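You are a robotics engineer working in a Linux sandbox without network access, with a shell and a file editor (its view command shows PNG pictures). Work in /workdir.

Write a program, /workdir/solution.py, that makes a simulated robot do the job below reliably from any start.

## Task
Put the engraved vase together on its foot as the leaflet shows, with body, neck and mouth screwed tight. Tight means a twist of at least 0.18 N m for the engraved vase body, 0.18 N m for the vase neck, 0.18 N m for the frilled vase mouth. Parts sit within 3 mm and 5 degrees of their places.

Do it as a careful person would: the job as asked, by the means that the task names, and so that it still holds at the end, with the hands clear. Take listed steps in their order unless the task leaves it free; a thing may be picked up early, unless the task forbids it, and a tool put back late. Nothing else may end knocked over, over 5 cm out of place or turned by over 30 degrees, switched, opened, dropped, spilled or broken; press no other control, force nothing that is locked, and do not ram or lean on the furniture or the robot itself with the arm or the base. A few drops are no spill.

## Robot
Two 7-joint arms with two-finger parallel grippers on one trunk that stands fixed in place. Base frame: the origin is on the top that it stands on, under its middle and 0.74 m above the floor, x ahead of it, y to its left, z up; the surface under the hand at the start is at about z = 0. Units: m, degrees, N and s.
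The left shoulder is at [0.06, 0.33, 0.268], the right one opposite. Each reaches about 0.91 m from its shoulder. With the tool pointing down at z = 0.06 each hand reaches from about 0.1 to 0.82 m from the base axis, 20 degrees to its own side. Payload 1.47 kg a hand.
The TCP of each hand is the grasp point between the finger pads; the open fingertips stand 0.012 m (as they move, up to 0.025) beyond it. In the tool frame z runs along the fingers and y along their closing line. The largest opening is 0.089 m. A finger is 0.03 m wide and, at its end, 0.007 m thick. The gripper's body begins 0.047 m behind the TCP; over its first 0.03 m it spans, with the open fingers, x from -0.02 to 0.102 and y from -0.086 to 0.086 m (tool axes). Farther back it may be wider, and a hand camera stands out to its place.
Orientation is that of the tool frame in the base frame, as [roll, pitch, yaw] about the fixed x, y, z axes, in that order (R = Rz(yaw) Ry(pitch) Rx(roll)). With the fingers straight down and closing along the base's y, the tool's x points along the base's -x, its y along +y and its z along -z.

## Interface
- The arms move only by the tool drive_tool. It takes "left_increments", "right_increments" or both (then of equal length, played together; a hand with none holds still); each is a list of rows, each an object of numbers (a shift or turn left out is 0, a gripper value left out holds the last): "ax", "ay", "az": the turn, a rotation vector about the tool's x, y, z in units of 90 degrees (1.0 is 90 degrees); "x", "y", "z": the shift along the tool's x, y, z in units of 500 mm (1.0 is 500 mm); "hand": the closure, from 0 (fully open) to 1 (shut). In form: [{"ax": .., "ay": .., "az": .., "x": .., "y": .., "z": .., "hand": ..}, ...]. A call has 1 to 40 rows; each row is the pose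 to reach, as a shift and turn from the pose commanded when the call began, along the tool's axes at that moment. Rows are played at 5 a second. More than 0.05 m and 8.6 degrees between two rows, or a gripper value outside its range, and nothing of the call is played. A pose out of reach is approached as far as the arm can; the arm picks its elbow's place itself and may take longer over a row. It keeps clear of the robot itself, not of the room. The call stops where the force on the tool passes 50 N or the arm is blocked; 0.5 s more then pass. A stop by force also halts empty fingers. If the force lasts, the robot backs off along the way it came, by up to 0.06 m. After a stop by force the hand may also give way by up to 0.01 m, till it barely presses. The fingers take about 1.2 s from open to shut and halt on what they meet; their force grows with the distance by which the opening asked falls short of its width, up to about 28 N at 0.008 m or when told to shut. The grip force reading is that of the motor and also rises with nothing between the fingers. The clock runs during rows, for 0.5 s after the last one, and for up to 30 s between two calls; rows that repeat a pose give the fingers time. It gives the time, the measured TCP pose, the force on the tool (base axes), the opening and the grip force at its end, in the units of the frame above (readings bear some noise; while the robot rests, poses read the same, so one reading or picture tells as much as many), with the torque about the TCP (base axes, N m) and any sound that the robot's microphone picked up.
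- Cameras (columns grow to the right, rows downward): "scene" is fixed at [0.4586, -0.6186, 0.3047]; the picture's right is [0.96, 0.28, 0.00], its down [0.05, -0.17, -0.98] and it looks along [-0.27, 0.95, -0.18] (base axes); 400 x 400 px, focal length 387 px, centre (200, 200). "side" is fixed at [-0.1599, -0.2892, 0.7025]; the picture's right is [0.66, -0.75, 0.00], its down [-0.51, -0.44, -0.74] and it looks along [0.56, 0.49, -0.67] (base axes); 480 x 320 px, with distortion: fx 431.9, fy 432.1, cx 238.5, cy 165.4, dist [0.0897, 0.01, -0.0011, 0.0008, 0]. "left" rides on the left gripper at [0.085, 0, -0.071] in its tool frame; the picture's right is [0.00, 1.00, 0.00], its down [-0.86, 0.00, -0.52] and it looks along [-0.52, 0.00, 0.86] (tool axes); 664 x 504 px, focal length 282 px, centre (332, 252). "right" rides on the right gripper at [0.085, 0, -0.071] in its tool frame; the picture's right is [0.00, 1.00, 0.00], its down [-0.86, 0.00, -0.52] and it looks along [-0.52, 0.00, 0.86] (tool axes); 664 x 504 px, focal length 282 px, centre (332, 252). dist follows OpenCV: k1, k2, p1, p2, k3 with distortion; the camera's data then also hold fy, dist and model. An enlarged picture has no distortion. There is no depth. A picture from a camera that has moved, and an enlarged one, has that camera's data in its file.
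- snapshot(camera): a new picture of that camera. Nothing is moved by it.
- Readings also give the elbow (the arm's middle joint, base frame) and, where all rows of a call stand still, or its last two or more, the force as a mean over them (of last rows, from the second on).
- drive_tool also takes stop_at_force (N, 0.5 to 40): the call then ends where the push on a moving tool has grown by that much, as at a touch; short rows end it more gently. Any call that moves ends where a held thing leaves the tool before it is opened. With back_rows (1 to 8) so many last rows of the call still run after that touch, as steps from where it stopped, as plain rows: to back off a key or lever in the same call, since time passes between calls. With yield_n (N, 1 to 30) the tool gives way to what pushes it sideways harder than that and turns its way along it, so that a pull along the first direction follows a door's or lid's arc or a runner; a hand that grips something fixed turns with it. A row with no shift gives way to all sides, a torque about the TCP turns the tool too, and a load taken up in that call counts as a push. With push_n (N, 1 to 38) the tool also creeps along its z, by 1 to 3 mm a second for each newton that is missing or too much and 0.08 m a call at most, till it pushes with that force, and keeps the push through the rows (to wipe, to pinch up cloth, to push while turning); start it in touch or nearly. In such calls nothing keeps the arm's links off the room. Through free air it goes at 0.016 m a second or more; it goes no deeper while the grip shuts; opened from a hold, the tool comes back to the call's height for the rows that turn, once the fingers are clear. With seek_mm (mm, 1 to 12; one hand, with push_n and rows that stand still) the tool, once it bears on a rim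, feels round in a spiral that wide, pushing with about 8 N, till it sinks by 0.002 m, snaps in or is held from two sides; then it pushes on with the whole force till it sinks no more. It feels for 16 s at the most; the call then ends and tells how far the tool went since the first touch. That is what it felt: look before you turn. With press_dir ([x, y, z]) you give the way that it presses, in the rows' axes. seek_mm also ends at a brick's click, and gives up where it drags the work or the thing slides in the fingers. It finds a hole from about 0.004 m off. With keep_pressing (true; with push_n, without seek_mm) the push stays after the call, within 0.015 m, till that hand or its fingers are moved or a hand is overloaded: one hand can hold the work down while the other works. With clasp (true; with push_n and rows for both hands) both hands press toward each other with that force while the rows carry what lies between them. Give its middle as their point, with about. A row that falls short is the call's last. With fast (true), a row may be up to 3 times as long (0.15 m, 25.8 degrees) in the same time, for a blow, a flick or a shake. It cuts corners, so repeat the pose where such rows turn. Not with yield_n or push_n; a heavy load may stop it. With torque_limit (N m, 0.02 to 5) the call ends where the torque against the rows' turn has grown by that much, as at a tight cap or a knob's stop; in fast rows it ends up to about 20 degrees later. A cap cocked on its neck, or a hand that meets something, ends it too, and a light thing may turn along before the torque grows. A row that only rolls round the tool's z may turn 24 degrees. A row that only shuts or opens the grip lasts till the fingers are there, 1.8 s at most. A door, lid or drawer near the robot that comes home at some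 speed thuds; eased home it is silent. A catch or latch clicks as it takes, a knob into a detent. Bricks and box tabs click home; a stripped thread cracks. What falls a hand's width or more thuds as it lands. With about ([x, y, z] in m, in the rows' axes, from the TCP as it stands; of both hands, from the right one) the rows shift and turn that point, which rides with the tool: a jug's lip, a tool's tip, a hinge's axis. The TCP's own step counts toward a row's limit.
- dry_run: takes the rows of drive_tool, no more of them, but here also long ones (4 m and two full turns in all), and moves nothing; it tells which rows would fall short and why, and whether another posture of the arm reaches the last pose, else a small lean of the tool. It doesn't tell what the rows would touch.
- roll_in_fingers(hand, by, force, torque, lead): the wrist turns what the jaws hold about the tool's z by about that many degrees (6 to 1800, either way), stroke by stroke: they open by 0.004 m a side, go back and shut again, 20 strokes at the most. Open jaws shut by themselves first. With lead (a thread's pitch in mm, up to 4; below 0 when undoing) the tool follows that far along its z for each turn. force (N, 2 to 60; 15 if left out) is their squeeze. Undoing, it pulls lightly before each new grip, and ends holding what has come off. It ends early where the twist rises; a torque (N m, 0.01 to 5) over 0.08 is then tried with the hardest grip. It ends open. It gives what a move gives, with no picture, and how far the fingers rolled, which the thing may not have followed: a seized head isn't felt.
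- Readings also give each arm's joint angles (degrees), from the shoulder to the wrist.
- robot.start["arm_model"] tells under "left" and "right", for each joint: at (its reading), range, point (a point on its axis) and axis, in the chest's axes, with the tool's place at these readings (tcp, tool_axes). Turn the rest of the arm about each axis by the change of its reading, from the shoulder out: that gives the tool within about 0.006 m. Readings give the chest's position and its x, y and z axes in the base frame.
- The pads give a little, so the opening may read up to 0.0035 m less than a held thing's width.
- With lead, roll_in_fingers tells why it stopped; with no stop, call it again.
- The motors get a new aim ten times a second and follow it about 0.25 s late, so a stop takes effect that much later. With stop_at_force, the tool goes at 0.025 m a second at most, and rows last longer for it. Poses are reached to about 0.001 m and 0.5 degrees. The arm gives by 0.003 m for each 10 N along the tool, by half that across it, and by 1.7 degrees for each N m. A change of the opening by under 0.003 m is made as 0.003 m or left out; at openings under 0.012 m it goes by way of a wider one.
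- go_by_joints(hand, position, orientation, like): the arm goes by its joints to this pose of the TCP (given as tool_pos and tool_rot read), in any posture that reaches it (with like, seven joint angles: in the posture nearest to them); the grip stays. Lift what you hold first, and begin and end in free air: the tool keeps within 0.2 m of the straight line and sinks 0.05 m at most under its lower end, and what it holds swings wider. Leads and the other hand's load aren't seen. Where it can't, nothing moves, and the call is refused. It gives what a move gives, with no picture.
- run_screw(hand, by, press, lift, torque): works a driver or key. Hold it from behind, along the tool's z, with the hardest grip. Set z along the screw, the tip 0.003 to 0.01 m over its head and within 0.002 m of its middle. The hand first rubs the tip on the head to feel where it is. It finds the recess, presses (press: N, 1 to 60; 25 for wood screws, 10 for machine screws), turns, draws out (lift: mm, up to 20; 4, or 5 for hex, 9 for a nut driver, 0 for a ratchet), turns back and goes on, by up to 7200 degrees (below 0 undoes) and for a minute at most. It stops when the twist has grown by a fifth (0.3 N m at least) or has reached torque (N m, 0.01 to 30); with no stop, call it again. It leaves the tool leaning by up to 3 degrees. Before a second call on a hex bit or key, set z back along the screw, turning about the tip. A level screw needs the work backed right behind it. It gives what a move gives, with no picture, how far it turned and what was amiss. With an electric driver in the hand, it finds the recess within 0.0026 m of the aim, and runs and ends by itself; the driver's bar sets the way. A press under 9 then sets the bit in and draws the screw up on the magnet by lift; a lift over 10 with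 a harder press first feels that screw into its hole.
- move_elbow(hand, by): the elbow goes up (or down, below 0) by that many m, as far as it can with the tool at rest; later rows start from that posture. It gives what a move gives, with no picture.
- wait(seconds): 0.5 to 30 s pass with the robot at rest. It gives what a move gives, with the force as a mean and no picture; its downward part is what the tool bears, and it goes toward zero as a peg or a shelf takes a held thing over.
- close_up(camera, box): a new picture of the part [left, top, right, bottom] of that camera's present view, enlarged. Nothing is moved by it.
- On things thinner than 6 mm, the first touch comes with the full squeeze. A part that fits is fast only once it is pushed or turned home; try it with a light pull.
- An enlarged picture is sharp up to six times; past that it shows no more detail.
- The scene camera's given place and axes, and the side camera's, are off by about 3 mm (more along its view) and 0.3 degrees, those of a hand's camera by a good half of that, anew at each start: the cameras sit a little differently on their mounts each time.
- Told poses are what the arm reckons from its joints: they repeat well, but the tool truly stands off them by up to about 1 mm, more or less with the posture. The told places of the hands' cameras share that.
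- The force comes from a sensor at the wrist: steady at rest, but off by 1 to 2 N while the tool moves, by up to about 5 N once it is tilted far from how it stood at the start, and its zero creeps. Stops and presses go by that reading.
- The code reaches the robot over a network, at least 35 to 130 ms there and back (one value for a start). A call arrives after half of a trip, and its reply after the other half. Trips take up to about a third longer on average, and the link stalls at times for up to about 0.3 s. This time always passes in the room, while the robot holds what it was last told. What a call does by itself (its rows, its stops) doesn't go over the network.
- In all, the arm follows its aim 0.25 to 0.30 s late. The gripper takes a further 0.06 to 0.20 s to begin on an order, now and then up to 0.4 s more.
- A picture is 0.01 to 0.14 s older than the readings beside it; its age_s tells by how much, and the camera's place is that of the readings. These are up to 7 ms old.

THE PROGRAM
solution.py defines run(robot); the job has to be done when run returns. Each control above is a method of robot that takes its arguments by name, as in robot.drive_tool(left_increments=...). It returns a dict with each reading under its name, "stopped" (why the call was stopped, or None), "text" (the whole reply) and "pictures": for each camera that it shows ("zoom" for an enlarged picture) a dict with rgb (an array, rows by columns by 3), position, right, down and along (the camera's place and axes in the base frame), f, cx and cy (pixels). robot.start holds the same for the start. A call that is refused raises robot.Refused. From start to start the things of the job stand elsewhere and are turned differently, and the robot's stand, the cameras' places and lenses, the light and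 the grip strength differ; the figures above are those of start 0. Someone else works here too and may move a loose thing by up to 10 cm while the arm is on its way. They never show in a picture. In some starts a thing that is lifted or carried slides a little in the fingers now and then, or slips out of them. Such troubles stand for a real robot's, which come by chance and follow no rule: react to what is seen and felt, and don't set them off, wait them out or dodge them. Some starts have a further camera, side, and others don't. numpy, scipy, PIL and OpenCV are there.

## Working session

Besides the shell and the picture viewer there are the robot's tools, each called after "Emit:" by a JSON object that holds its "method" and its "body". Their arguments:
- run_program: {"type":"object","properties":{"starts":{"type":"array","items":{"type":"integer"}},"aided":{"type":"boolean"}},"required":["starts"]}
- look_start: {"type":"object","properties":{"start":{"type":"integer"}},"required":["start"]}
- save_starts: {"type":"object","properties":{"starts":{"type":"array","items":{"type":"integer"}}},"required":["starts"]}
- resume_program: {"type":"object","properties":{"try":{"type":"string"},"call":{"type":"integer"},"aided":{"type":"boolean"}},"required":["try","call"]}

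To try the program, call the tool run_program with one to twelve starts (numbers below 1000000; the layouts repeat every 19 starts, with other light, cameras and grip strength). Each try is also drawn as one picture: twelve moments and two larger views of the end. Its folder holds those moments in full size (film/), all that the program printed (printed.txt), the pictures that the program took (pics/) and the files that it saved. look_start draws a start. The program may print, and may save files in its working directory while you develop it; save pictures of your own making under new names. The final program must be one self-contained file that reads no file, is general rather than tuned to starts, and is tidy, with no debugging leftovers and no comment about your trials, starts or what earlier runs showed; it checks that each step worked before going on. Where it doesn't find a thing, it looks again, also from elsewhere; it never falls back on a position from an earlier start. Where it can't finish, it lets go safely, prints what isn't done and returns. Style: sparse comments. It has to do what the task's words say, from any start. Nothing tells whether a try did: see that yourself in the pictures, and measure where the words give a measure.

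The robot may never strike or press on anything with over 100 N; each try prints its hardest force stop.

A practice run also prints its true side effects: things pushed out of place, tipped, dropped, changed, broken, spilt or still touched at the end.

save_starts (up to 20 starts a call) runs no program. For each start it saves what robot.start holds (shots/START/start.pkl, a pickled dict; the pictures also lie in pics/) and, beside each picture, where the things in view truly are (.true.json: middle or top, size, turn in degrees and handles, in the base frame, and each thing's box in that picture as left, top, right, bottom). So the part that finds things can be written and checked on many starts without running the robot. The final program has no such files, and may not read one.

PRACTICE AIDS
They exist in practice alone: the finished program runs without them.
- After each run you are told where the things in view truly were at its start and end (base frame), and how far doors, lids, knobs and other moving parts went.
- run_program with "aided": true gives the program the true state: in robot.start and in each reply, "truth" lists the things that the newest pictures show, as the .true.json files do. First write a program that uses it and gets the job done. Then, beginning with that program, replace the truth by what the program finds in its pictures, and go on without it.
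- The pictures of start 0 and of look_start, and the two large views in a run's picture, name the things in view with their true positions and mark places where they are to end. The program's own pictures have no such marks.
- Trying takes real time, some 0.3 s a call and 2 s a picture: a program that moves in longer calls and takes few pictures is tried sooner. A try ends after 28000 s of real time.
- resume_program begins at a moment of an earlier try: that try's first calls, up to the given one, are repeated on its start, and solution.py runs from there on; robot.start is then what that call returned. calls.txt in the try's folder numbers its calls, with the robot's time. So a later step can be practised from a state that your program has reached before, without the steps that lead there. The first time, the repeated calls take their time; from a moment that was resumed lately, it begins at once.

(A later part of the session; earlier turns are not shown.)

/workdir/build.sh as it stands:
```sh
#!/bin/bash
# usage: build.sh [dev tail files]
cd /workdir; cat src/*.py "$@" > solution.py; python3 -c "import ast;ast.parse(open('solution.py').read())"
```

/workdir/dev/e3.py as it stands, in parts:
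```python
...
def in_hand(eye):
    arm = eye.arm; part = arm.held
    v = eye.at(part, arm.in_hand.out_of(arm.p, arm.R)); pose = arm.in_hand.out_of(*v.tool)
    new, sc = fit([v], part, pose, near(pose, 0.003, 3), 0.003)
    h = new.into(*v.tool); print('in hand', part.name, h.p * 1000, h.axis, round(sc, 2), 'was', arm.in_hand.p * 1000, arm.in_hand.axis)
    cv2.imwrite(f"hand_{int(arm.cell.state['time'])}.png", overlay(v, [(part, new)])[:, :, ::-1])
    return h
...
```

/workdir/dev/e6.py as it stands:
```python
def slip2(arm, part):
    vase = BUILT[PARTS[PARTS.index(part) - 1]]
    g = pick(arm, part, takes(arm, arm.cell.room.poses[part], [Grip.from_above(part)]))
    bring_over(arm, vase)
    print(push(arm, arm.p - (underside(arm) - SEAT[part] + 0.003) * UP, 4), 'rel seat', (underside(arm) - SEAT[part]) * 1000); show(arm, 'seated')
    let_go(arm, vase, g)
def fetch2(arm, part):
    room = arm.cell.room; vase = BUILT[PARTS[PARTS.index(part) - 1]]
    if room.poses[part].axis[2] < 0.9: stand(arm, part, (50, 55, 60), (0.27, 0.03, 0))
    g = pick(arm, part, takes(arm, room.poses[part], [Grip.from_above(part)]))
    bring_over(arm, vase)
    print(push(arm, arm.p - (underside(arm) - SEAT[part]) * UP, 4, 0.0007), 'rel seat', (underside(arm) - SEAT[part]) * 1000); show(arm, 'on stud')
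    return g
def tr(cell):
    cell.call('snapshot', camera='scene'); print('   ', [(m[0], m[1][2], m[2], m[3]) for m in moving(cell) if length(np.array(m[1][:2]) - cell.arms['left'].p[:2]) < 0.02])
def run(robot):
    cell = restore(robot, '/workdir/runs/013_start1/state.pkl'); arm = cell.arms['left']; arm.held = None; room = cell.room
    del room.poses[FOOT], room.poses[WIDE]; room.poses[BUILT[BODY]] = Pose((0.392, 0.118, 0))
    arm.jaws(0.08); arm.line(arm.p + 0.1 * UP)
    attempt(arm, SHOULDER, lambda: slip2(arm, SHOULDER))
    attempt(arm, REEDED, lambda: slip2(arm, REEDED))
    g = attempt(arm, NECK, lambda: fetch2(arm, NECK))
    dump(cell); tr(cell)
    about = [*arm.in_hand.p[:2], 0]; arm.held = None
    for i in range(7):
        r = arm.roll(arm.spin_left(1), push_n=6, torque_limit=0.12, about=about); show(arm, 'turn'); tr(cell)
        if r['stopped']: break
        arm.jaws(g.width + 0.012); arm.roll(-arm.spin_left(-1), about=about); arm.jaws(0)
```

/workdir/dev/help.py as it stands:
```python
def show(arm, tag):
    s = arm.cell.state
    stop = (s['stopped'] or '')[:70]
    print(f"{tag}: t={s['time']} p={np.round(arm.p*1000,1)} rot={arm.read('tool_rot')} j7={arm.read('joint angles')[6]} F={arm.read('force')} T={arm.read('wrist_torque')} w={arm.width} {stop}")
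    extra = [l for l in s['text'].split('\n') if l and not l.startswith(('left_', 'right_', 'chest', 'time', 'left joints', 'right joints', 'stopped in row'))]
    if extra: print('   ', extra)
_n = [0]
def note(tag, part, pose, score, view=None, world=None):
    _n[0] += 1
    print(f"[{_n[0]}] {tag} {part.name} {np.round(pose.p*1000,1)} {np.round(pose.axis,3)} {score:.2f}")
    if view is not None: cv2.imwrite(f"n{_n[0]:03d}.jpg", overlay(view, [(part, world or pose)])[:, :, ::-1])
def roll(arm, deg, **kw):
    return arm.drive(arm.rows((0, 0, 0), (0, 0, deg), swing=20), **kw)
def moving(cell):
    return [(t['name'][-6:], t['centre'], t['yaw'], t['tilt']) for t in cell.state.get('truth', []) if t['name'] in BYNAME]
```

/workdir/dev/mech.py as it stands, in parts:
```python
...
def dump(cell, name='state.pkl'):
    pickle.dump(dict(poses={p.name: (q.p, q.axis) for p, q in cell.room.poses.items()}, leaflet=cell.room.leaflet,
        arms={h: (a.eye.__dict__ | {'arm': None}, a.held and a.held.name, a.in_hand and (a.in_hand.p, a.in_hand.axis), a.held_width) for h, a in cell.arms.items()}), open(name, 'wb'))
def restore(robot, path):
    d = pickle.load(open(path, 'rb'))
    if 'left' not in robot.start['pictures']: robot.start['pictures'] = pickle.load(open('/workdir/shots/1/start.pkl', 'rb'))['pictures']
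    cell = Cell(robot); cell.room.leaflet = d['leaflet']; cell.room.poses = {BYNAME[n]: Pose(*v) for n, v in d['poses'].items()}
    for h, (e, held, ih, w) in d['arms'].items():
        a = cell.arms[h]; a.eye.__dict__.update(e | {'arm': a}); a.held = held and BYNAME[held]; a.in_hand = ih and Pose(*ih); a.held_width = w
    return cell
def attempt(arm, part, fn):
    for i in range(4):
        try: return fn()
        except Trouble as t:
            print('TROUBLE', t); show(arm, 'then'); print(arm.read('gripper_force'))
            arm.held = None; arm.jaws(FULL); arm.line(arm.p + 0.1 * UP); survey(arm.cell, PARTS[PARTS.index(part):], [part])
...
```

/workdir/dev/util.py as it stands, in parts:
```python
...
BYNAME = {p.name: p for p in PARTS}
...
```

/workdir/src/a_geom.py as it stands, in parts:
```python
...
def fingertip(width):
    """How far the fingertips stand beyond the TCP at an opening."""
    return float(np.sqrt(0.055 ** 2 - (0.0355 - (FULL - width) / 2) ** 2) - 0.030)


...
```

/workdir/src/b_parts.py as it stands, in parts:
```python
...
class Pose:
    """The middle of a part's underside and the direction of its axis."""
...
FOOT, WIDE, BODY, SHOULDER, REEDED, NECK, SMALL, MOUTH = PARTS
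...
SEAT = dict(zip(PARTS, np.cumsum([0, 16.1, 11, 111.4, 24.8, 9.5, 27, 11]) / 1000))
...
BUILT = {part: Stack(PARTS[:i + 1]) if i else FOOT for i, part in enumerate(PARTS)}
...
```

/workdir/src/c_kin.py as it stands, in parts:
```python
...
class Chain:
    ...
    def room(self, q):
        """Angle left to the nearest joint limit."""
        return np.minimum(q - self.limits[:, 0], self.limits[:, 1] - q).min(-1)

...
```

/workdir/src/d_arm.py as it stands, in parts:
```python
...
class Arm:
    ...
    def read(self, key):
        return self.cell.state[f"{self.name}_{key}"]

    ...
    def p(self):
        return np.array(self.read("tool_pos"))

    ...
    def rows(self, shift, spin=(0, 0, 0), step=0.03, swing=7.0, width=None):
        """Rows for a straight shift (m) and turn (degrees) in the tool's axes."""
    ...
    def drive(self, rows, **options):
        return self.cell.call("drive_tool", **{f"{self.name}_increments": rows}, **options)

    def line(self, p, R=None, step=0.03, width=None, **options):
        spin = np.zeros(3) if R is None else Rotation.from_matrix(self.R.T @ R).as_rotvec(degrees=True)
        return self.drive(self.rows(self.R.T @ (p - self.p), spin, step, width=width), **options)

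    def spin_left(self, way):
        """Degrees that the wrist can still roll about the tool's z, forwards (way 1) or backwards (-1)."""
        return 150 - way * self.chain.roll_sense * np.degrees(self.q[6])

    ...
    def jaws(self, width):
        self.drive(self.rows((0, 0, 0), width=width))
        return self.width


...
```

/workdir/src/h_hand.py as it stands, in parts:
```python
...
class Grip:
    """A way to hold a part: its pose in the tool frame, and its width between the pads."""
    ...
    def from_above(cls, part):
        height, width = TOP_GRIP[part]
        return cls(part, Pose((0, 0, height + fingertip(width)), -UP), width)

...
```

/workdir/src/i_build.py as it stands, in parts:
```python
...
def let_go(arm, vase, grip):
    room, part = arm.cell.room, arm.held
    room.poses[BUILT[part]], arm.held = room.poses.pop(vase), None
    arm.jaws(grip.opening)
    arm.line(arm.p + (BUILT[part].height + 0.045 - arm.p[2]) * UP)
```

View /workdir/start0/pics/000_side.png

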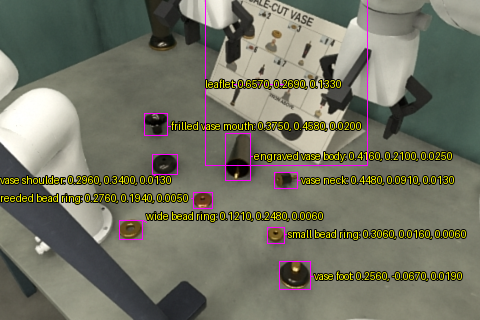

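```bash
cd /workdir && ls runs | tail -8; ls runs/016_start1 | head -30; tail -30 runs/016_start1/printed.txt | cut -c1-330; tail -25 runs/016_start1/calls.txt | cut -c1-200
```

```text
009_start18
010_start1
011_start1
012_start1
013_start1
014_start1
015_start1
016_start1
calls.txt
film
film.png
n001.jpg
n002.jpg
n003.jpg
n004.jpg
n005.jpg
n006.jpg
n007.jpg
n008.jpg
n009.jpg
n010.jpg
n011.jpg
n012.jpg
n013.jpg
n014.jpg
n015.jpg
n016.jpg
n017.jpg
n018.jpg
n019.jpg
pics
printed.txt
solution.py
state.pkl
over: t=365.0 p=[389.8 117.8 212.1] rot=[-179.9, 0.1, -30.0] j7=2.4 F=[-0.1, 0.1, -0.7] T=[-0.03, -0.04, 0.01] w=0.0396 
True rel seat -1.6653641151543053
seated: t=372.4 p=[390.  117.7 187.6] rot=[-179.8, 0.0, -30.0] j7=2.6 F=[1.1, 1.6, 2.2] T=[0.05, -0.09, 0.0] w=0.0396 
[(np.float64(1.06), array([-0.77,  0.  , -0.64]), 0), (np.float64(1.14), array([-0.77,  0.  , -0.64]), 0), (np.float64(1.31), array([-0.82,  0.  , -0.57]), 0), (np.float64(1.34), array([-0.82,  0.  , -0.57]), 0)] [105.2958  25.8613 -31.1884 157.6504  -7.1972 -50.4739  17.0059]
[13] look vase neck [ 207.6 -212.    17.5] [-0.285  0.943 -0.17 ] 0.69
at: t=387.1 p=[ 197.6 -180.3   29.8] rot=[179.9, -49.8, -73.2] j7=18.6 F=[-0.8, 0.3, 0.0] T=[-0.02, -0.12, 0.09] w=0.0475 
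shut 28.6: t=389.0 p=[ 197.2 -180.5   30.5] rot=[179.9, -50.0, -73.2] j7=18.6 F=[-1.3, -0.1, 2.8] T=[-0.07, -0.12, 0.07] w=0.0264 
up: t=391.1 p=[ 188.4 -150.8   75.9] rot=[179.9, -49.8, -73.2] j7=15.7 F=[-0.9, 0.2, -0.8] T=[-0.01, -0.13, 0.1] w=0.0264 
[14] in hand vase neck [11.5 -1.1 34.9] [-0.753  0.015 -0.658] 0.80
[15] in hand vase neck [11.4 -1.1 35. ] [-0.751  0.016 -0.66 ] 0.84
set [0.2751 0.0119 0.0317]: t=408.7 p=[275.2  11.9  31.5] rot=[178.4, 49.0, -73.5] j7=-7.7 F=[0.4, 0.1, 0.1] T=[-0.02, 0.0, 0.03] w=0.0264 stopped in row 5 (left hand): the force on the tool changed by as much
[16] look vase neck [269.2  28.5   0.1] [-0.001 -0.     1.   ] 0.82
at: t=419.5 p=[269.3  28.6  38.5] rot=[179.9, 0.1, -59.9] j7=-4.6 F=[0.0, 0.0, -0.1] T=[-0.01, -0.02, 0.01] w=0.0484 
shut 27.4: t=421.2 p=[269.3  28.6  38.5] rot=[179.9, 0.1, -59.9] j7=-4.6 F=[0.1, 0.1, 0.1] T=[-0.01, -0.04, 0.01] w=0.0268 
up: t=423.2 p=[269.4  28.8  98.8] rot=[179.9, 0.1, -59.9] j7=-5.2 F=[0.1, 0.1, -0.7] T=[-0.03, -0.02, -0.01] w=0.0268 
[17] in hand vase neck [-0.4 -0.9 38.4] [ 0.001  0.003 -1.   ] 0.91
[18] in hand vase neck [-0.4 -0.9 39.2] [-0.     0.003 -1.   ] 0.89
[19] vase vase [391.5 117.9  -0.2] [-0.002  0.001  1.   ] 0.54
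over: t=431.8 p=[392.3 118.8 225.5] rot=[-180.0, 0.0, 117.8] j7=145.4 F=[0.0, 0.0, -0.7] T=[-0.01, -0.03, 0.0] w=0.0268 
False rel seat 2.4047675628263985
on stud: t=444.2 p=[392.1 119.2 214.4] rot=[-179.9, 0.0, 117.8] j7=145.4 F=[-1.4, -0.3, 0.4] T=[-0.04, -0.03, -0.01] w=0.0268 stopped in row 4 (left hand): the force on the tool changed by as much
    [('e foot', 0.019, -13.0, 0), ('d ring', 0.022, 93.0, 0), ('oulder', 0.15, 37.0, 0), ('d ring', 0.167, -104.0, 0), ('e body', 0.105, -65.0, 0), ('e neck', 0.199, 101.0, 0)]
turn: t=448.5 p=[393.3 119.4 213. ] rot=[-179.9, 0.6, -177.3] j7=-142.9 F=[1.1, 0.6, 4.2] T=[0.13, -0.04, 0.03] w=0.0268 
    [('e foot', 0.019, -20.0, 0), ('d ring', 0.022, 86.0, 0), ('oulder', 0.15, 30.0, 0), ('d ring', 0.167, -111.0, 0), ('e body', 0.105, -72.0, 0), ('e neck', 0.198, 167.0, 0)]
turn: t=459.6 p=[393.  119.3 209.4] rot=[-179.8, 0.2, -176.8] j7=-143.4 F=[1.9, -0.2, 4.8] T=[0.08, -0.07, 0.02] w=0.0268 
    [('e foot', 0.019, -21.0, 0), ('d ring', 0.022, 85.0, 0), ('oulder', 0.15, 29.0, 0), ('d ring', 0.167, -112.0, 0), ('e body', 0.105, -73.0, 0), ('e neck', 0.197, -124.0, 0)]
turn: t=470.6 p=[392.8 118.4 206. ] rot=[-179.8, 0.5, -176.4] j7=-143.2 F=[0.5, 0.0, 5.2] T=[0.06, -0.03, 0.03] w=0.0281 
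    [('e foot', 0.019, -22.0, 0), ('d ring', 0.021, 85.0, 0), ('oulder', 0.149, 28.0, 0), ('d ring', 0.166, -113.0, 0), ('e body', 0.105, -74.0, 0), ('e neck', 0.196, -56.0, 0)]
turn: t=481.5 p=[391.2 116.8 204.6] rot=[-179.6, 0.0, -128.1] j7=-96.1 F=[-1.5, 0.6, 1.8] T=[0.02, 0.01, -0.04] w=0.0283 stopped in row 14 (left hand): the torque grew by the amount asked; th
    [('e foot', 0.019, -50.0, 0), ('d ring', 0.022, 56.0, 0), ('oulder', 0.15, 0.0, 0), ('d ring', 0.167, -141.0, 0), ('e body', 0.105, -102.0, 0), ('e neck', 0.196, 64.0, 0)]
245 431.8 s drive_tool
246 434.9 s drive_tool
247 436.5 s drive_tool
248 439.2 s drive_tool
249 440.9 s drive_tool
250 442.6 s drive_tool
251 444.2 s drive_tool
252 444.4 s snapshot
253 448.5 s drive_tool
254 448.6 s snapshot
255 450.3 s drive_tool
256 454.0 s drive_tool
257 455.5 s drive_tool
258 459.6 s drive_tool
259 459.8 s snapshot
260 461.5 s drive_tool
261 465.2 s drive_tool
262 466.7 s drive_tool
263 470.6 s drive_tool
264 470.7 s snapshot
265 472.5 s drive_tool
266 476.3 s drive_tool
267 477.8 s drive_tool
268 481.5 s drive_tool
269 481.6 s snapshot
```

```bash
cd /workdir && python3 - <<'E'
import re
s=open('dev/mech.py').read()
s=s.replace("cell.room.poses = {BYNAME[n]: Pose(*v) for n, v in d['poses'].items()}","cell.room.poses = {BYNAME.get(n, vase): Pose(*v) for n, v in d['poses'].items()}").replace("def restore(robot, path):","def restore(robot, path, vase=None):")
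open('dev/mech.py','w').write(s)
s=open('dev/e6.py').read()
s=s[:s.index('def run(robot)')]
s+='''def tq(arm, tag):
    s = arm.cell.state
    print(f"{tag}: z={arm.p[2]*1000:.1f} xy={np.round(arm.p[:2]*1000,1)} j7={arm.read('joint angles')[6]} F={arm.read('force')} T={arm.read('wrist_torque')} w={arm.width} g={arm.read('gripper_force')} {(s['stopped'] or '')[:60]} {s.get('sound','')}")
def run(robot):
    cell = restore(robot, '/workdir/runs/016_start1/state.pkl', BUILT[REEDED]); arm = cell.arms['left']; room = cell.room
    about = [*arm.in_hand.p[:2], 0]; arm.held = None
    arm.jaws(0.046); arm.roll(-arm.spin_left(-1) + 100, about=about); tq(arm, 'free')
    arm.line(np.r_[arm.p[:2], SEAT[NECK] + 0.005 + fingertip(0.031)]); tq(arm, 'low'); arm.jaws(0); tq(arm, 'shut')
    arm.drive(arm.rows((0, 0, 0)) * 10, push_n=18); tq(arm, 'push')
    for i in range(3):
        arm.roll(12, swing=2, push_n=18, about=about); tq(arm, 'tighten'); tr(cell)
    arm.jaws(0.046); tq(arm, 'open')
    arm.held = NECK; let_go(arm, BUILT[REEDED], Grip.from_above(NECK))
    attempt(arm, SMALL, lambda: slip2(arm, SMALL))
    g = attempt(arm, MOUTH, lambda: fetch2(arm, MOUTH))
    dump(cell); tr(cell)
    about = [*arm.in_hand.p[:2], 0]; arm.held = None
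    for i in range(7):
        r = arm.roll(arm.spin_left(1), push_n=4, torque_limit=0.12, about=about); tq(arm, 'turn'); tr(cell)
        if r['stopped']: break
        arm.jaws(g.width + 0.012); arm.roll(-arm.spin_left(-1), about=about); arm.jaws(0)
    arm.jaws(g.width + 0.012); arm.roll(-arm.spin_left(-1) + 100, about=about); tq(arm, 'free'); arm.jaws(0); tq(arm, 'shut')
    for f in (12, 15, 18):
        arm.drive(arm.rows((0, 0, 0)) * 8, push_n=f); tq(arm, 'push')
        arm.roll(12, swing=2, push_n=f, about=about); tq(arm, 'tighten'); tr(cell)
    arm.held = MOUTH; arm.held_width = 0; let_go(arm, BUILT[SMALL], g)
'''
open('dev/e7.py','w').write(s)
E
./build.sh dev/util.py dev/help.py dev/mech.py dev/e7.py
```

```text
(no output)
```

Emit:
{"method": "resume_program", "body": {"try": "016_start1", "call": 269, "aided": true}}

```text
start 1: the program ran to its end; ended at 625 s after 89 calls; force stops 0; side effects: none; picture: runs/017_start1/film.png
truly, at the start (base frame, m): vase foot middle [0.387, 0.12, 0.019], turned 14.0 degrees; wide bead ring middle [0.37, -0.066, 0.006], turned -151.0 degrees; vase shoulder middle [0.478, -0.108, 0.013], turned -35.0 degrees; reeded bead ring middle [0.378, 0.271, 0.005], turned -56.0 degrees; small bead ring middle [0.346, -0.161, 0.006], turned 25.0 degrees; engraved vase body middle [0.233, 0.097, 0.025], turned 88.0 degrees; vase neck middle [0.201, -0.187, 0.013], turned 106.0 degrees; frilled vase mouth middle [0.475, 0.205, 0.02], turned -3.0 degrees; leaflet middle [0.668, 0.04, 0.133], turned -94.0 degrees
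truly, at the end (base frame, m): vase foot middle [0.402, 0.103, 0.019], turned 150.0 degrees; wide bead ring middle [0.402, 0.103, 0.022], turned -104.0 degrees; vase shoulder middle [0.402, 0.103, 0.149], turned -161.0 degrees; reeded bead ring middle [0.44, 0.069, 0.005], turned -64.0 degrees; small bead ring middle [0.401, 0.103, 0.203], turned -84.0 degrees; engraved vase body middle [0.402, 0.103, 0.105], turned 98.0 degrees; vase neck middle [0.402, 0.103, 0.195], turned -165.0 degrees; frilled vase mouth middle [0.402, 0.103, 0.229], turned 4.0 degrees; leaflet middle [0.668, 0.04, 0.133], turned -94.0 degrees
49.0, 1), ('e body', 0.105, -134.0, 1), ('e neck', 0.196, -33.0, 1), (' mouth', 0.232, -161.0, 1)]
turn: z=256.8 xy=[397.5 108.4] j7=-143.7 F=[1.4, 0.2, 4.3] T=[0.14, -0.03, 0.0] w=0.0576 g=27.9  
    [('e foot', 0.019, -83.0, 0), ('d ring', 0.022, 24.0, 0), ('oulder', 0.15, -33.0, 0), ('d ring', 0.204, 48.0, 1), ('e body', 0.105, -135.0, 0), ('e neck', 0.196, -34.0, 1), (' mouth', 0.231, -95.0, 1)]
turn: z=254.8 xy=[397.5 108.1] j7=-143.2 F=[1.0, -0.7, 2.2] T=[0.01, -0.01, 0.01] w=0.058 g=27.0  
    [('e foot', 0.019, -84.0, 0), ('d ring', 0.022, 23.0, 0), ('oulder', 0.15, -34.0, 0), ('d ring', 0.204, 47.0, 0), ('e body', 0.105, -136.0, 0), ('e neck', 0.196, -35.0, 0), (' mouth', 0.23, -28.0, 0)]
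turn: z=252.0 xy=[397.4 108.2] j7=-142.9 F=[0.7, -0.3, 0.7] T=[-0.01, -0.03, 0.02] w=0.0576 g=26.8 stopped in row 15 (left hand): the torque grew by the amount 
    [('e foot', 0.019, -179.0, 0), ('d ring', 0.022, -73.0, 0), ('oulder', 0.149, -130.0, 0), ('d ring', 0.203, -49.0, 0), ('e body', 0.105, 129.0, 0), ('e neck', 0.195, -130.0, 0), (' mouth', 0.229, 40.0, 0)]
free: z=251.9 xy=[398.7 106.5] j7=45.7 F=[0.3, -0.2, -0.4] T=[0.0, 0.02, -0.02] w=0.0708 g=0.1  
shut: z=252.3 xy=[399.  106.9] j7=45.5 F=[-0.6, 0.4, 0.0] T=[0.0, -0.02, -0.01] w=0.0576 g=28.0  
push: z=252.1 xy=[400.7 105.7] j7=45.7 F=[-1.7, 1.4, 12.2] T=[0.08, -0.01, -0.01] w=0.0576 g=27.5  
tighten: z=251.6 xy=[401.6 105.9] j7=33.8 F=[1.3, 1.4, 11.2] T=[-0.07, -0.08, 0.08] w=0.0576 g=27.4  
    [('e foot', 0.019, 168.0, 1), ('d ring', 0.022, -85.0, 1), ('oulder', 0.15, -142.0, 1), ('d ring', 0.204, -61.0, 1), ('e body', 0.105, 117.0, 1), ('e neck', 0.196, -143.0, 1), (' mouth', 0.229, 28.0, 1)]
push: z=249.7 xy=[402.1 105.9] j7=33.8 F=[1.4, 2.2, 13.9] T=[-0.01, -0.04, 0.01] w=0.0576 g=27.9  
tighten: z=248.0 xy=[402.2 104. ] j7=22.5 F=[2.0, -1.4, 13.2] T=[-0.02, -0.06, 0.06] w=0.0576 g=27.3  
    [('e foot', 0.019, 157.0, 0), ('d ring', 0.022, -97.0, 0), ('oulder', 0.15, -154.0, 0), ('d ring', 0.204, -73.0, 0), ('e body', 0.105, 105.0, 0), ('e neck', 0.196, -154.0, 0), (' mouth', 0.229, 16.0, 0)]
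push: z=239.8 xy=[402.2 103.5] j7=22.6 F=[0.5, -1.5, 13.9] T=[0.0, -0.05, 0.07] w=0.0571 g=27.5  
tighten: z=224.3 xy=[398.6 104.3] j7=10.4 F=[-0.6, -2.0, 3.2] T=[-0.17, 0.07, 0.01] w=0.0564 g=22.0  
    [('e foot', 0.019, 150.0, 0), ('d ring', 0.022, -103.0, 0), ('oulder', 0.15, -161.0, 0), ('d ring', 0.204, -84.0, 0), ('e body', 0.105, 98.0, 0), ('e neck', 0.196, -165.0, 0), (' mouth', 0.229, 4.0, 0)]
```

```bash
cd /workdir && cat runs/017_start1/printed.txt | cut -c1-260 | head -60
```

```text
free: z=199.8 xy=[394.2 115.8] j7=46.1 F=[0.0, -0.1, 0.0] T=[0.01, -0.03, -0.01] w=0.0464 g=0.0  
low: z=202.9 xy=[393.9 116. ] j7=45.8 F=[0.1, -0.1, 0.0] T=[0.01, -0.01, -0.01] w=0.0464 g=0.0  
shut: z=203.1 xy=[393.9 116.2] j7=45.9 F=[-0.3, 1.3, 0.6] T=[0.04, -0.02, 0.0] w=0.0293 g=27.9  
push: z=203.6 xy=[396.5 114.7] j7=46.4 F=[-2.8, 3.3, 17.2] T=[0.32, 0.05, 0.03] w=0.0293 g=28.0  
tighten: z=203.3 xy=[398.4 115.9] j7=34.3 F=[1.4, 3.8, 17.1] T=[0.17, -0.1, 0.07] w=0.0293 g=27.7  
    [('e foot', 0.019, -54.0, 1), ('d ring', 0.022, 52.0, 1), ('oulder', 0.15, -5.0, 1), ('e body', 0.105, -106.0, 1), ('e neck', 0.196, -4.0, 1)]
tighten: z=203.0 xy=[398.8 113. ] j7=22.5 F=[2.9, -1.1, 16.6] T=[-0.24, -0.09, 0.12] w=0.0293 g=28.3  
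    [('e foot', 0.019, -66.0, 1), ('d ring', 0.022, 40.0, 1), ('oulder', 0.15, -17.0, 1), ('e body', 0.105, -118.0, 1), ('e neck', 0.196, -16.0, 1)]
tighten: z=203.1 xy=[397.6 111.1] j7=10.5 F=[0.3, -4.5, 18.1] T=[-0.25, 0.01, 0.06] w=0.0293 g=27.4  
    [('e foot', 0.019, -77.0, 0), ('d ring', 0.022, 30.0, 0), ('oulder', 0.15, -27.0, 0), ('e body', 0.105, -129.0, 0), ('e neck', 0.196, -28.0, 0)]
open: z=203.1 xy=[397.6 111.1] j7=10.5 F=[0.0, 0.1, 0.0] T=[-0.02, -0.04, -0.01] w=0.0464 g=0.1  
[1] look small bead ring [ 345.7 -161.8    0.2] [-0.001  0.001  1.   ] 0.72
at: t=509.1 p=[ 345.7 -162.3   27.7] rot=[-179.9, -0.3, -59.9] j7=1.0 F=[-0.1, 0.1, 0.1] T=[-0.02, -0.05, -0.02] w=0.0556 
shut 28.0: t=510.6 p=[ 345.8 -163.1   27.7] rot=[-179.9, -0.3, -59.9] j7=1.1 F=[0.0, 0.1, 0.1] T=[-0.01, -0.06, -0.01] w=0.0329 
up: t=512.6 p=[ 345.4 -162.6   88.4] rot=[-179.9, -0.3, -59.9] j7=1.1 F=[-0.2, 0.1, -1.1] T=[-0.02, -0.06, -0.01] w=0.0329 
[2] in hand small bead ring [-1.7 -0.9 27.3] [-0.     0.001 -1.   ] 0.84
[3] in hand small bead ring [-1.8 -0.9 27.4] [ 0.001 -0.001 -1.   ] 0.78
[4] vase vase [398.9 108.5  -0.9] [-0.002  0.     1.   ] 0.66
over: t=518.0 p=[400.7 106.3 252.3] rot=[179.7, 0.1, -29.6] j7=3.2 F=[-0.1, 0.0, -0.8] T=[-0.02, -0.04, -0.01] w=0.0329 
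True rel seat -1.4711531686566748
seated: t=527.2 p=[400.4 106.4 225.7] rot=[179.8, 0.1, -29.6] j7=3.3 F=[-0.2, 1.3, 1.6] T=[0.07, -0.06, -0.01] w=0.0329 
[5] look frilled vase mouth [475.6 203.8   0.1] [-0.002 -0.001  1.   ] 0.52
[6] look frilled vase mouth [475.7 203.5   0.1] [-0.002 -0.001  1.   ] 0.53
at: t=541.5 p=[475.2 204.3  47.2] rot=[-179.8, -0.1, -20.2] j7=-3.0 F=[-0.1, 0.0, 0.0] T=[-0.01, -0.04, -0.01] w=0.0808 
shut 27.4: t=543.0 p=[475.2 204.3  47.4] rot=[-179.8, -0.1, -20.2] j7=-2.9 F=[-0.1, 0.3, 0.5] T=[0.03, -0.03, -0.01] w=0.058 
up: t=545.2 p=[475.4 204.  107.6] rot=[-179.8, -0.1, -20.2] j7=-3.1 F=[0.0, -0.1, -0.8] T=[0.01, -0.02, -0.02] w=0.058 
[7] in hand frilled vase mouth [-0.5 -0.9 48.8] [-0.008  0.016 -1.   ] 0.43
[8] in hand frilled vase mouth [-0.6 -0.9 49. ] [-0.008  0.016 -1.   ] 0.42
[9] vase vase [399.3 109.9  -1.5] [-0.005 -0.009  1.   ] 0.54
over: t=555.6 p=[397.7 108.5 273.6] rot=[179.1, 0.4, 117.5] j7=147.2 F=[-0.1, -0.1, -0.5] T=[-0.01, -0.02, -0.01] w=0.058 
False rel seat 0.328608950690229
on stud: t=561.7 p=[397.9 108.8 260.1] rot=[179.2, 0.3, 117.5] j7=147.1 F=[0.3, 0.4, -0.3] T=[-0.03, 0.07, -0.01] w=0.058 
    [('e foot', 0.019, -77.0, 0), ('d ring', 0.022, 30.0, 0), ('oulder', 0.15, -28.0, 0), ('d ring', 0.204, 54.0, 0), ('e body', 0.105, -129.0, 0), ('e neck', 0.196, -28.0, 0), (' mouth', 0.233, 136.0, 0)]
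turn: z=259.2 xy=[397.9 108.4] j7=-143.8 F=[1.0, -0.7, 1.3] T=[-0.09, -0.12, 0.02] w=0.058 g=27.0  
    [('e foot', 0.019, -82.0, 1), ('d ring', 0.022, 25.0, 1), ('oulder', 0.15, -33.0, 1), ('d ring', 0.204, 49.0, 1), ('e body', 0.105, -134.0, 1), ('e neck', 0.196, -33.0, 1), (' mouth', 0.232, -161.0, 1)]
turn: z=256.8 xy=[397.5 108.4] j7=-143.7 F=[1.4, 0.2, 4.3] T=[0.14, -0.03, 0.0] w=0.0576 g=27.9  
    [('e foot', 0.019, -83.0, 0), ('d ring', 0.022, 24.0, 0), ('oulder', 0.15, -33.0, 0), ('d ring', 0.204, 48.0, 1), ('e body', 0.105, -135.0, 0), ('e neck', 0.196, -34.0, 1), (' mouth', 0.231, -95.0, 1)]
turn: z=254.8 xy=[397.5 108.1] j7=-143.2 F=[1.0, -0.7, 2.2] T=[0.01, -0.01, 0.01] w=0.058 g=27.0  
    [('e foot', 0.019, -84.0, 0), ('d ring', 0.022, 23.0, 0), ('oulder', 0.15, -34.0, 0), ('d ring', 0.204, 47.0, 0), ('e body', 0.105, -136.0, 0), ('e neck', 0.196, -35.0, 0), (' mouth', 0.23, -28.0, 0)]
turn: z=252.0 xy=[397.4 108.2] j7=-142.9 F=[0.7, -0.3, 0.7] T=[-0.01, -0.03, 0.02] w=0.0576 g=26.8 stopped in row 15 (left hand): the torque grew by the amount 
    [('e foot', 0.019, -179.0, 0), ('d ring', 0.022, -73.0, 0), ('oulder', 0.149, -130.0, 0), ('d ring', 0.203, -49.0, 0), ('e body', 0.105, 129.0, 0), ('e neck', 0.195, -130.0, 0), (' mouth', 0.229, 40.0, 0)]
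free: z=251.9 xy=[398.7 106.5] j7=45.7 F=[0.3, -0.2, -0.4] T=[0.0, 0.02, -0.02] w=0.0708 g=0.1  
shut: z=252.3 xy=[399.  106.9] j7=45.5 F=[-0.6, 0.4, 0.0] T=[0.0, -0.02, -0.01] w=0.0576 g=28.0  
push: z=252.1 xy=[400.7 105.7] j7=45.7 F=[-1.7, 1.4, 12.2] T=[0.08, -0.01, -0.01] w=0.0576 g=27.5  
tighten: z=251.6 xy=[401.6 105.9] j7=33.8 F=[1.3, 1.4, 11.2] T=[-0.07, -0.08, 0.08] w=0.0576 g=27.4  
    [('e foot', 0.019, 168.0, 1), ('d ring', 0.022, -85.0, 1), ('oulder', 0.15, -142.0, 1), ('d ring', 0.204, -61.0, 1), ('e body', 0.105, 117.0, 1), ('e neck', 0.196, -143.0, 1), (' mouth', 0.229, 28.0, 1)]
push: z=249.7 xy=[402.1 105.9] j7=33.8 F=[1.4, 2.2, 13.9] T=[-0.01, -0.04, 0.01] w=0.0576 g=27.9  
tighten: z=248.0 xy=[402.2 104. ] j7=22.5 F=[2.0, -1.4, 13.2] T=[-0.02, -0.06, 0.06] w=0.0576 g=27.3  
    [('e foot', 0.019, 157.0, 0), ('d ring', 0.022, -97.0, 0), ('oulder', 0.15, -154.0, 0), ('d ring', 0.204, -73.0, 0), ('e body', 0.105, 105.0, 0), ('e neck', 0.196, -154.0, 0), (' mouth', 0.229, 16.0, 0)]
push: z=239.8 xy=[402.2 103.5] j7=22.6 F=[0.5, -1.5, 13.9] T=[0.0, -0.05, 0.07] w=0.0571 g=27.5  
tighten: z=224.3 xy=[398.6 104.3] j7=10.4 F=[-0.6, -2.0, 3.2] T=[-0.17, 0.07, 0.01] w=0.0564 g=22.0  
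    [('e foot', 0.019, 150.0, 0), ('d ring', 0.022, -103.0, 0), ('oulder', 0.15, -161.0, 0), ('d ring', 0.204, -84.0, 0), ('e body', 0.105, 98.0, 0), ('e neck', 0.196, -165.0, 0), (' mouth', 0.229, 4.0, 0)]
```

View /workdir/runs/017_start1/film.png

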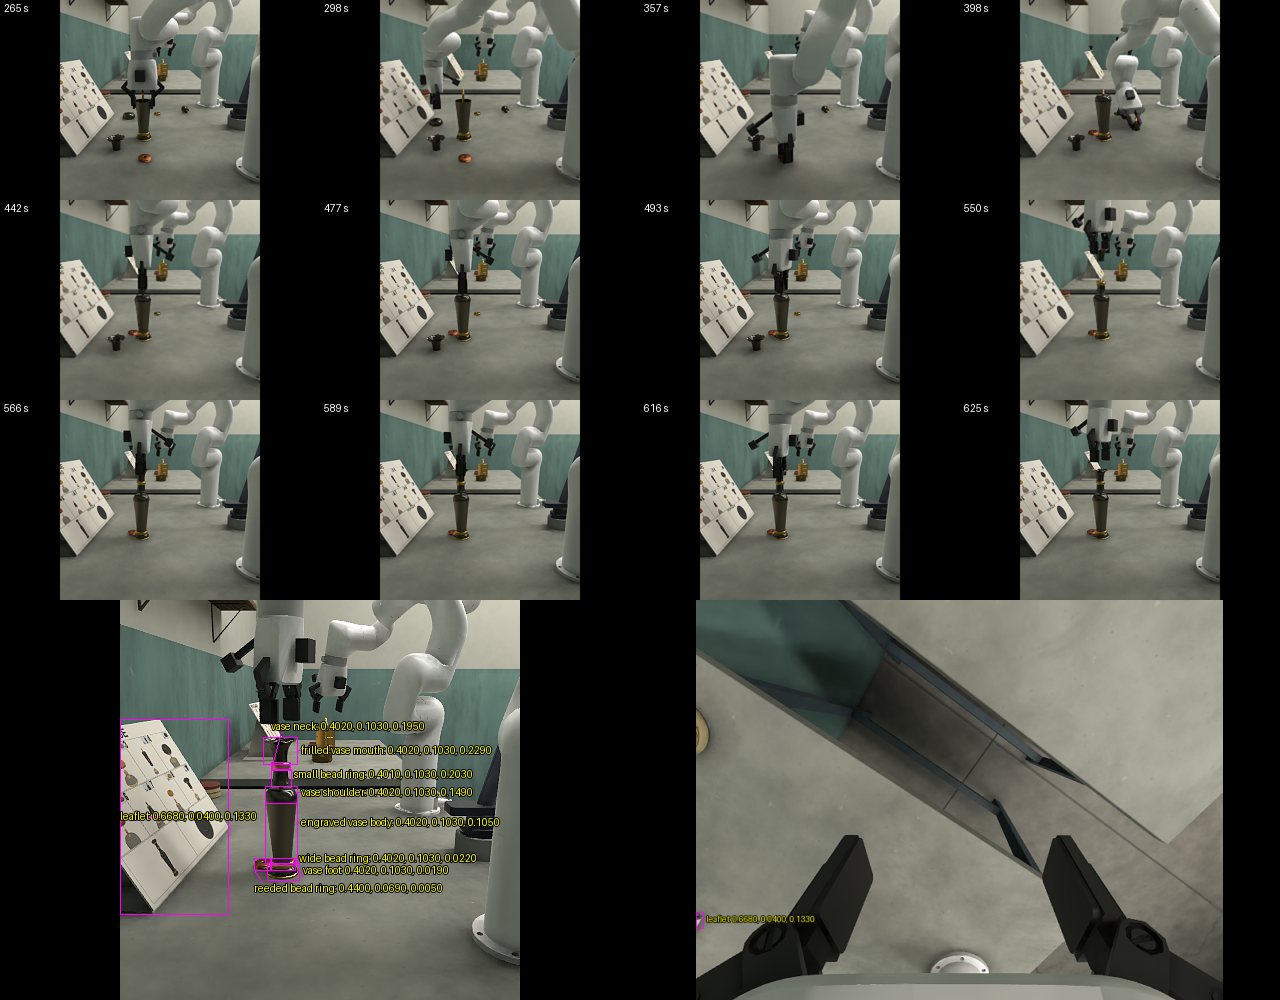

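```bash
cd /workdir
python3 - <<'E'
import pickle
for n in range(19):
    s=pickle.load(open(f'shots/{n}/start.pkl','rb'))
    print(n,[(c,round(p['f']),p['rgb'].shape[:2],'dist' in p) for c,p in s['pictures'].items() if c in('left','right')], end=' | ')
E
cat dev/data.py lib.py; cat dev/e4.py
```

```text
0 [('right', 282, (504, 664), False), ('left', 282, (504, 664), False)] | 1 [('right', 282, (504, 664), False), ('left', 282, (504, 664), False)] | 2 [('right', 282, (504, 664), False), ('left', 282, (504, 664), False)] | 3 [('right', 282, (504, 664), False), ('left', 282, (504, 664), False)] | 4 [('right', 282, (504, 664), False), ('left', 282, (504, 664), False)] | 5 [('right', 282, (504, 664), False), ('left', 282, (504, 664), False)] | 6 [('right', 282, (504, 664), False), ('left', 282, (504, 664), False)] | 7 [('right', 282, (504, 664), False), ('left', 282, (504, 664), False)] | 8 [('right', 282, (504, 664), False), ('left', 282, (504, 664), False)] | 9 [('right', 282, (504, 664), False), ('left', 282, (504, 664), False)] | 10 [('right', 282, (504, 664), False), ('left', 282, (504, 664), False)] | 11 [('right', 282, (504, 664), False), ('left', 282, (504, 664), False)] | 12 [('right', 282, (504, 664), False), ('left', 282, (504, 664), False)] | 13 [('right', 282, (504, 664), False), ('left', 282, (504, 664), False)] | 14 [('right', 282, (504, 664), False), ('left', 282, (504, 664), False)] | 15 [('right', 282, (504, 664), False), ('left', 282, (504, 664), False)] | 16 [('right', 282, (504, 664), False), ('left', 282, (504, 664), False)] | 17 [('right', 282, (504, 664), False), ('left', 282, (504, 664), False)] | 18 [('right', 282, (504, 664), False), ('left', 282, (504, 664), False)] | import json, glob
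def truth_of(n):
    T = {}
    for f in glob.glob(f'/workdir/shots/{n % 19}/pics/*.true.json'):
        for t in json.load(open(f))['things']: T[t['name']] = t
    return T
def survey_data(n):
    d = pickle.load(open(f'/workdir/runs/{"008" if n < 10 else "009"}_start{n}/survey.pkl', 'rb'))
    return [(View(*v), fr, [(h, View(*z)) for h, z in zs]) for v, fr, zs in d]
import glob
for _f in sorted(glob.glob('/workdir/src/*.py'))+['/workdir/dev/util.py','/workdir/dev/data.py']:
    exec(compile(open(_f).read(),_f,'exec'))
def run(robot):
    cell = Cell(robot); room = cell.room
    L, Rr = cell.arms['left'], cell.arms['right']; eye = Eye(L)
    first = [Eye(cell.arms[h]).view(robot.start['pictures'][h]) for h in HANDS]
    sc, room.leaflet = find_leaflet(first)
    Rr.travel(np.radians([-50, -25, 0, 135, 0, 45, 0]))
    data = []
    for y in (0.08, 0.36):
        q, p, R = best(L, [(np.array([0.34, y, 0.44]), downward(180, -8), 0)])
        L.travel(q); show(L, 'view')
        v = eye.whole(); fr = free_table(v, cell); zs = []
        for h in blobs(v, fr):
            zs.append((h, eye.close(v.on_level(h, 0.01), 0.012)))
        data.append((v, fr, zs))
    def pack(v): return dict(rgb=v.rgb, f=v.f, cx=v.centre[0] + .5, cy=v.centre[1] + .5, position=v.told[0], right=v.told[1][:, 0], down=v.told[1][:, 1], along=v.told[1][:, 2]), v.tool, v.width
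    pickle.dump([(pack(v), fr, [(h, pack(z)) for h, z in zs]) for v, fr, zs in data], open('survey.pkl', 'wb'))
```

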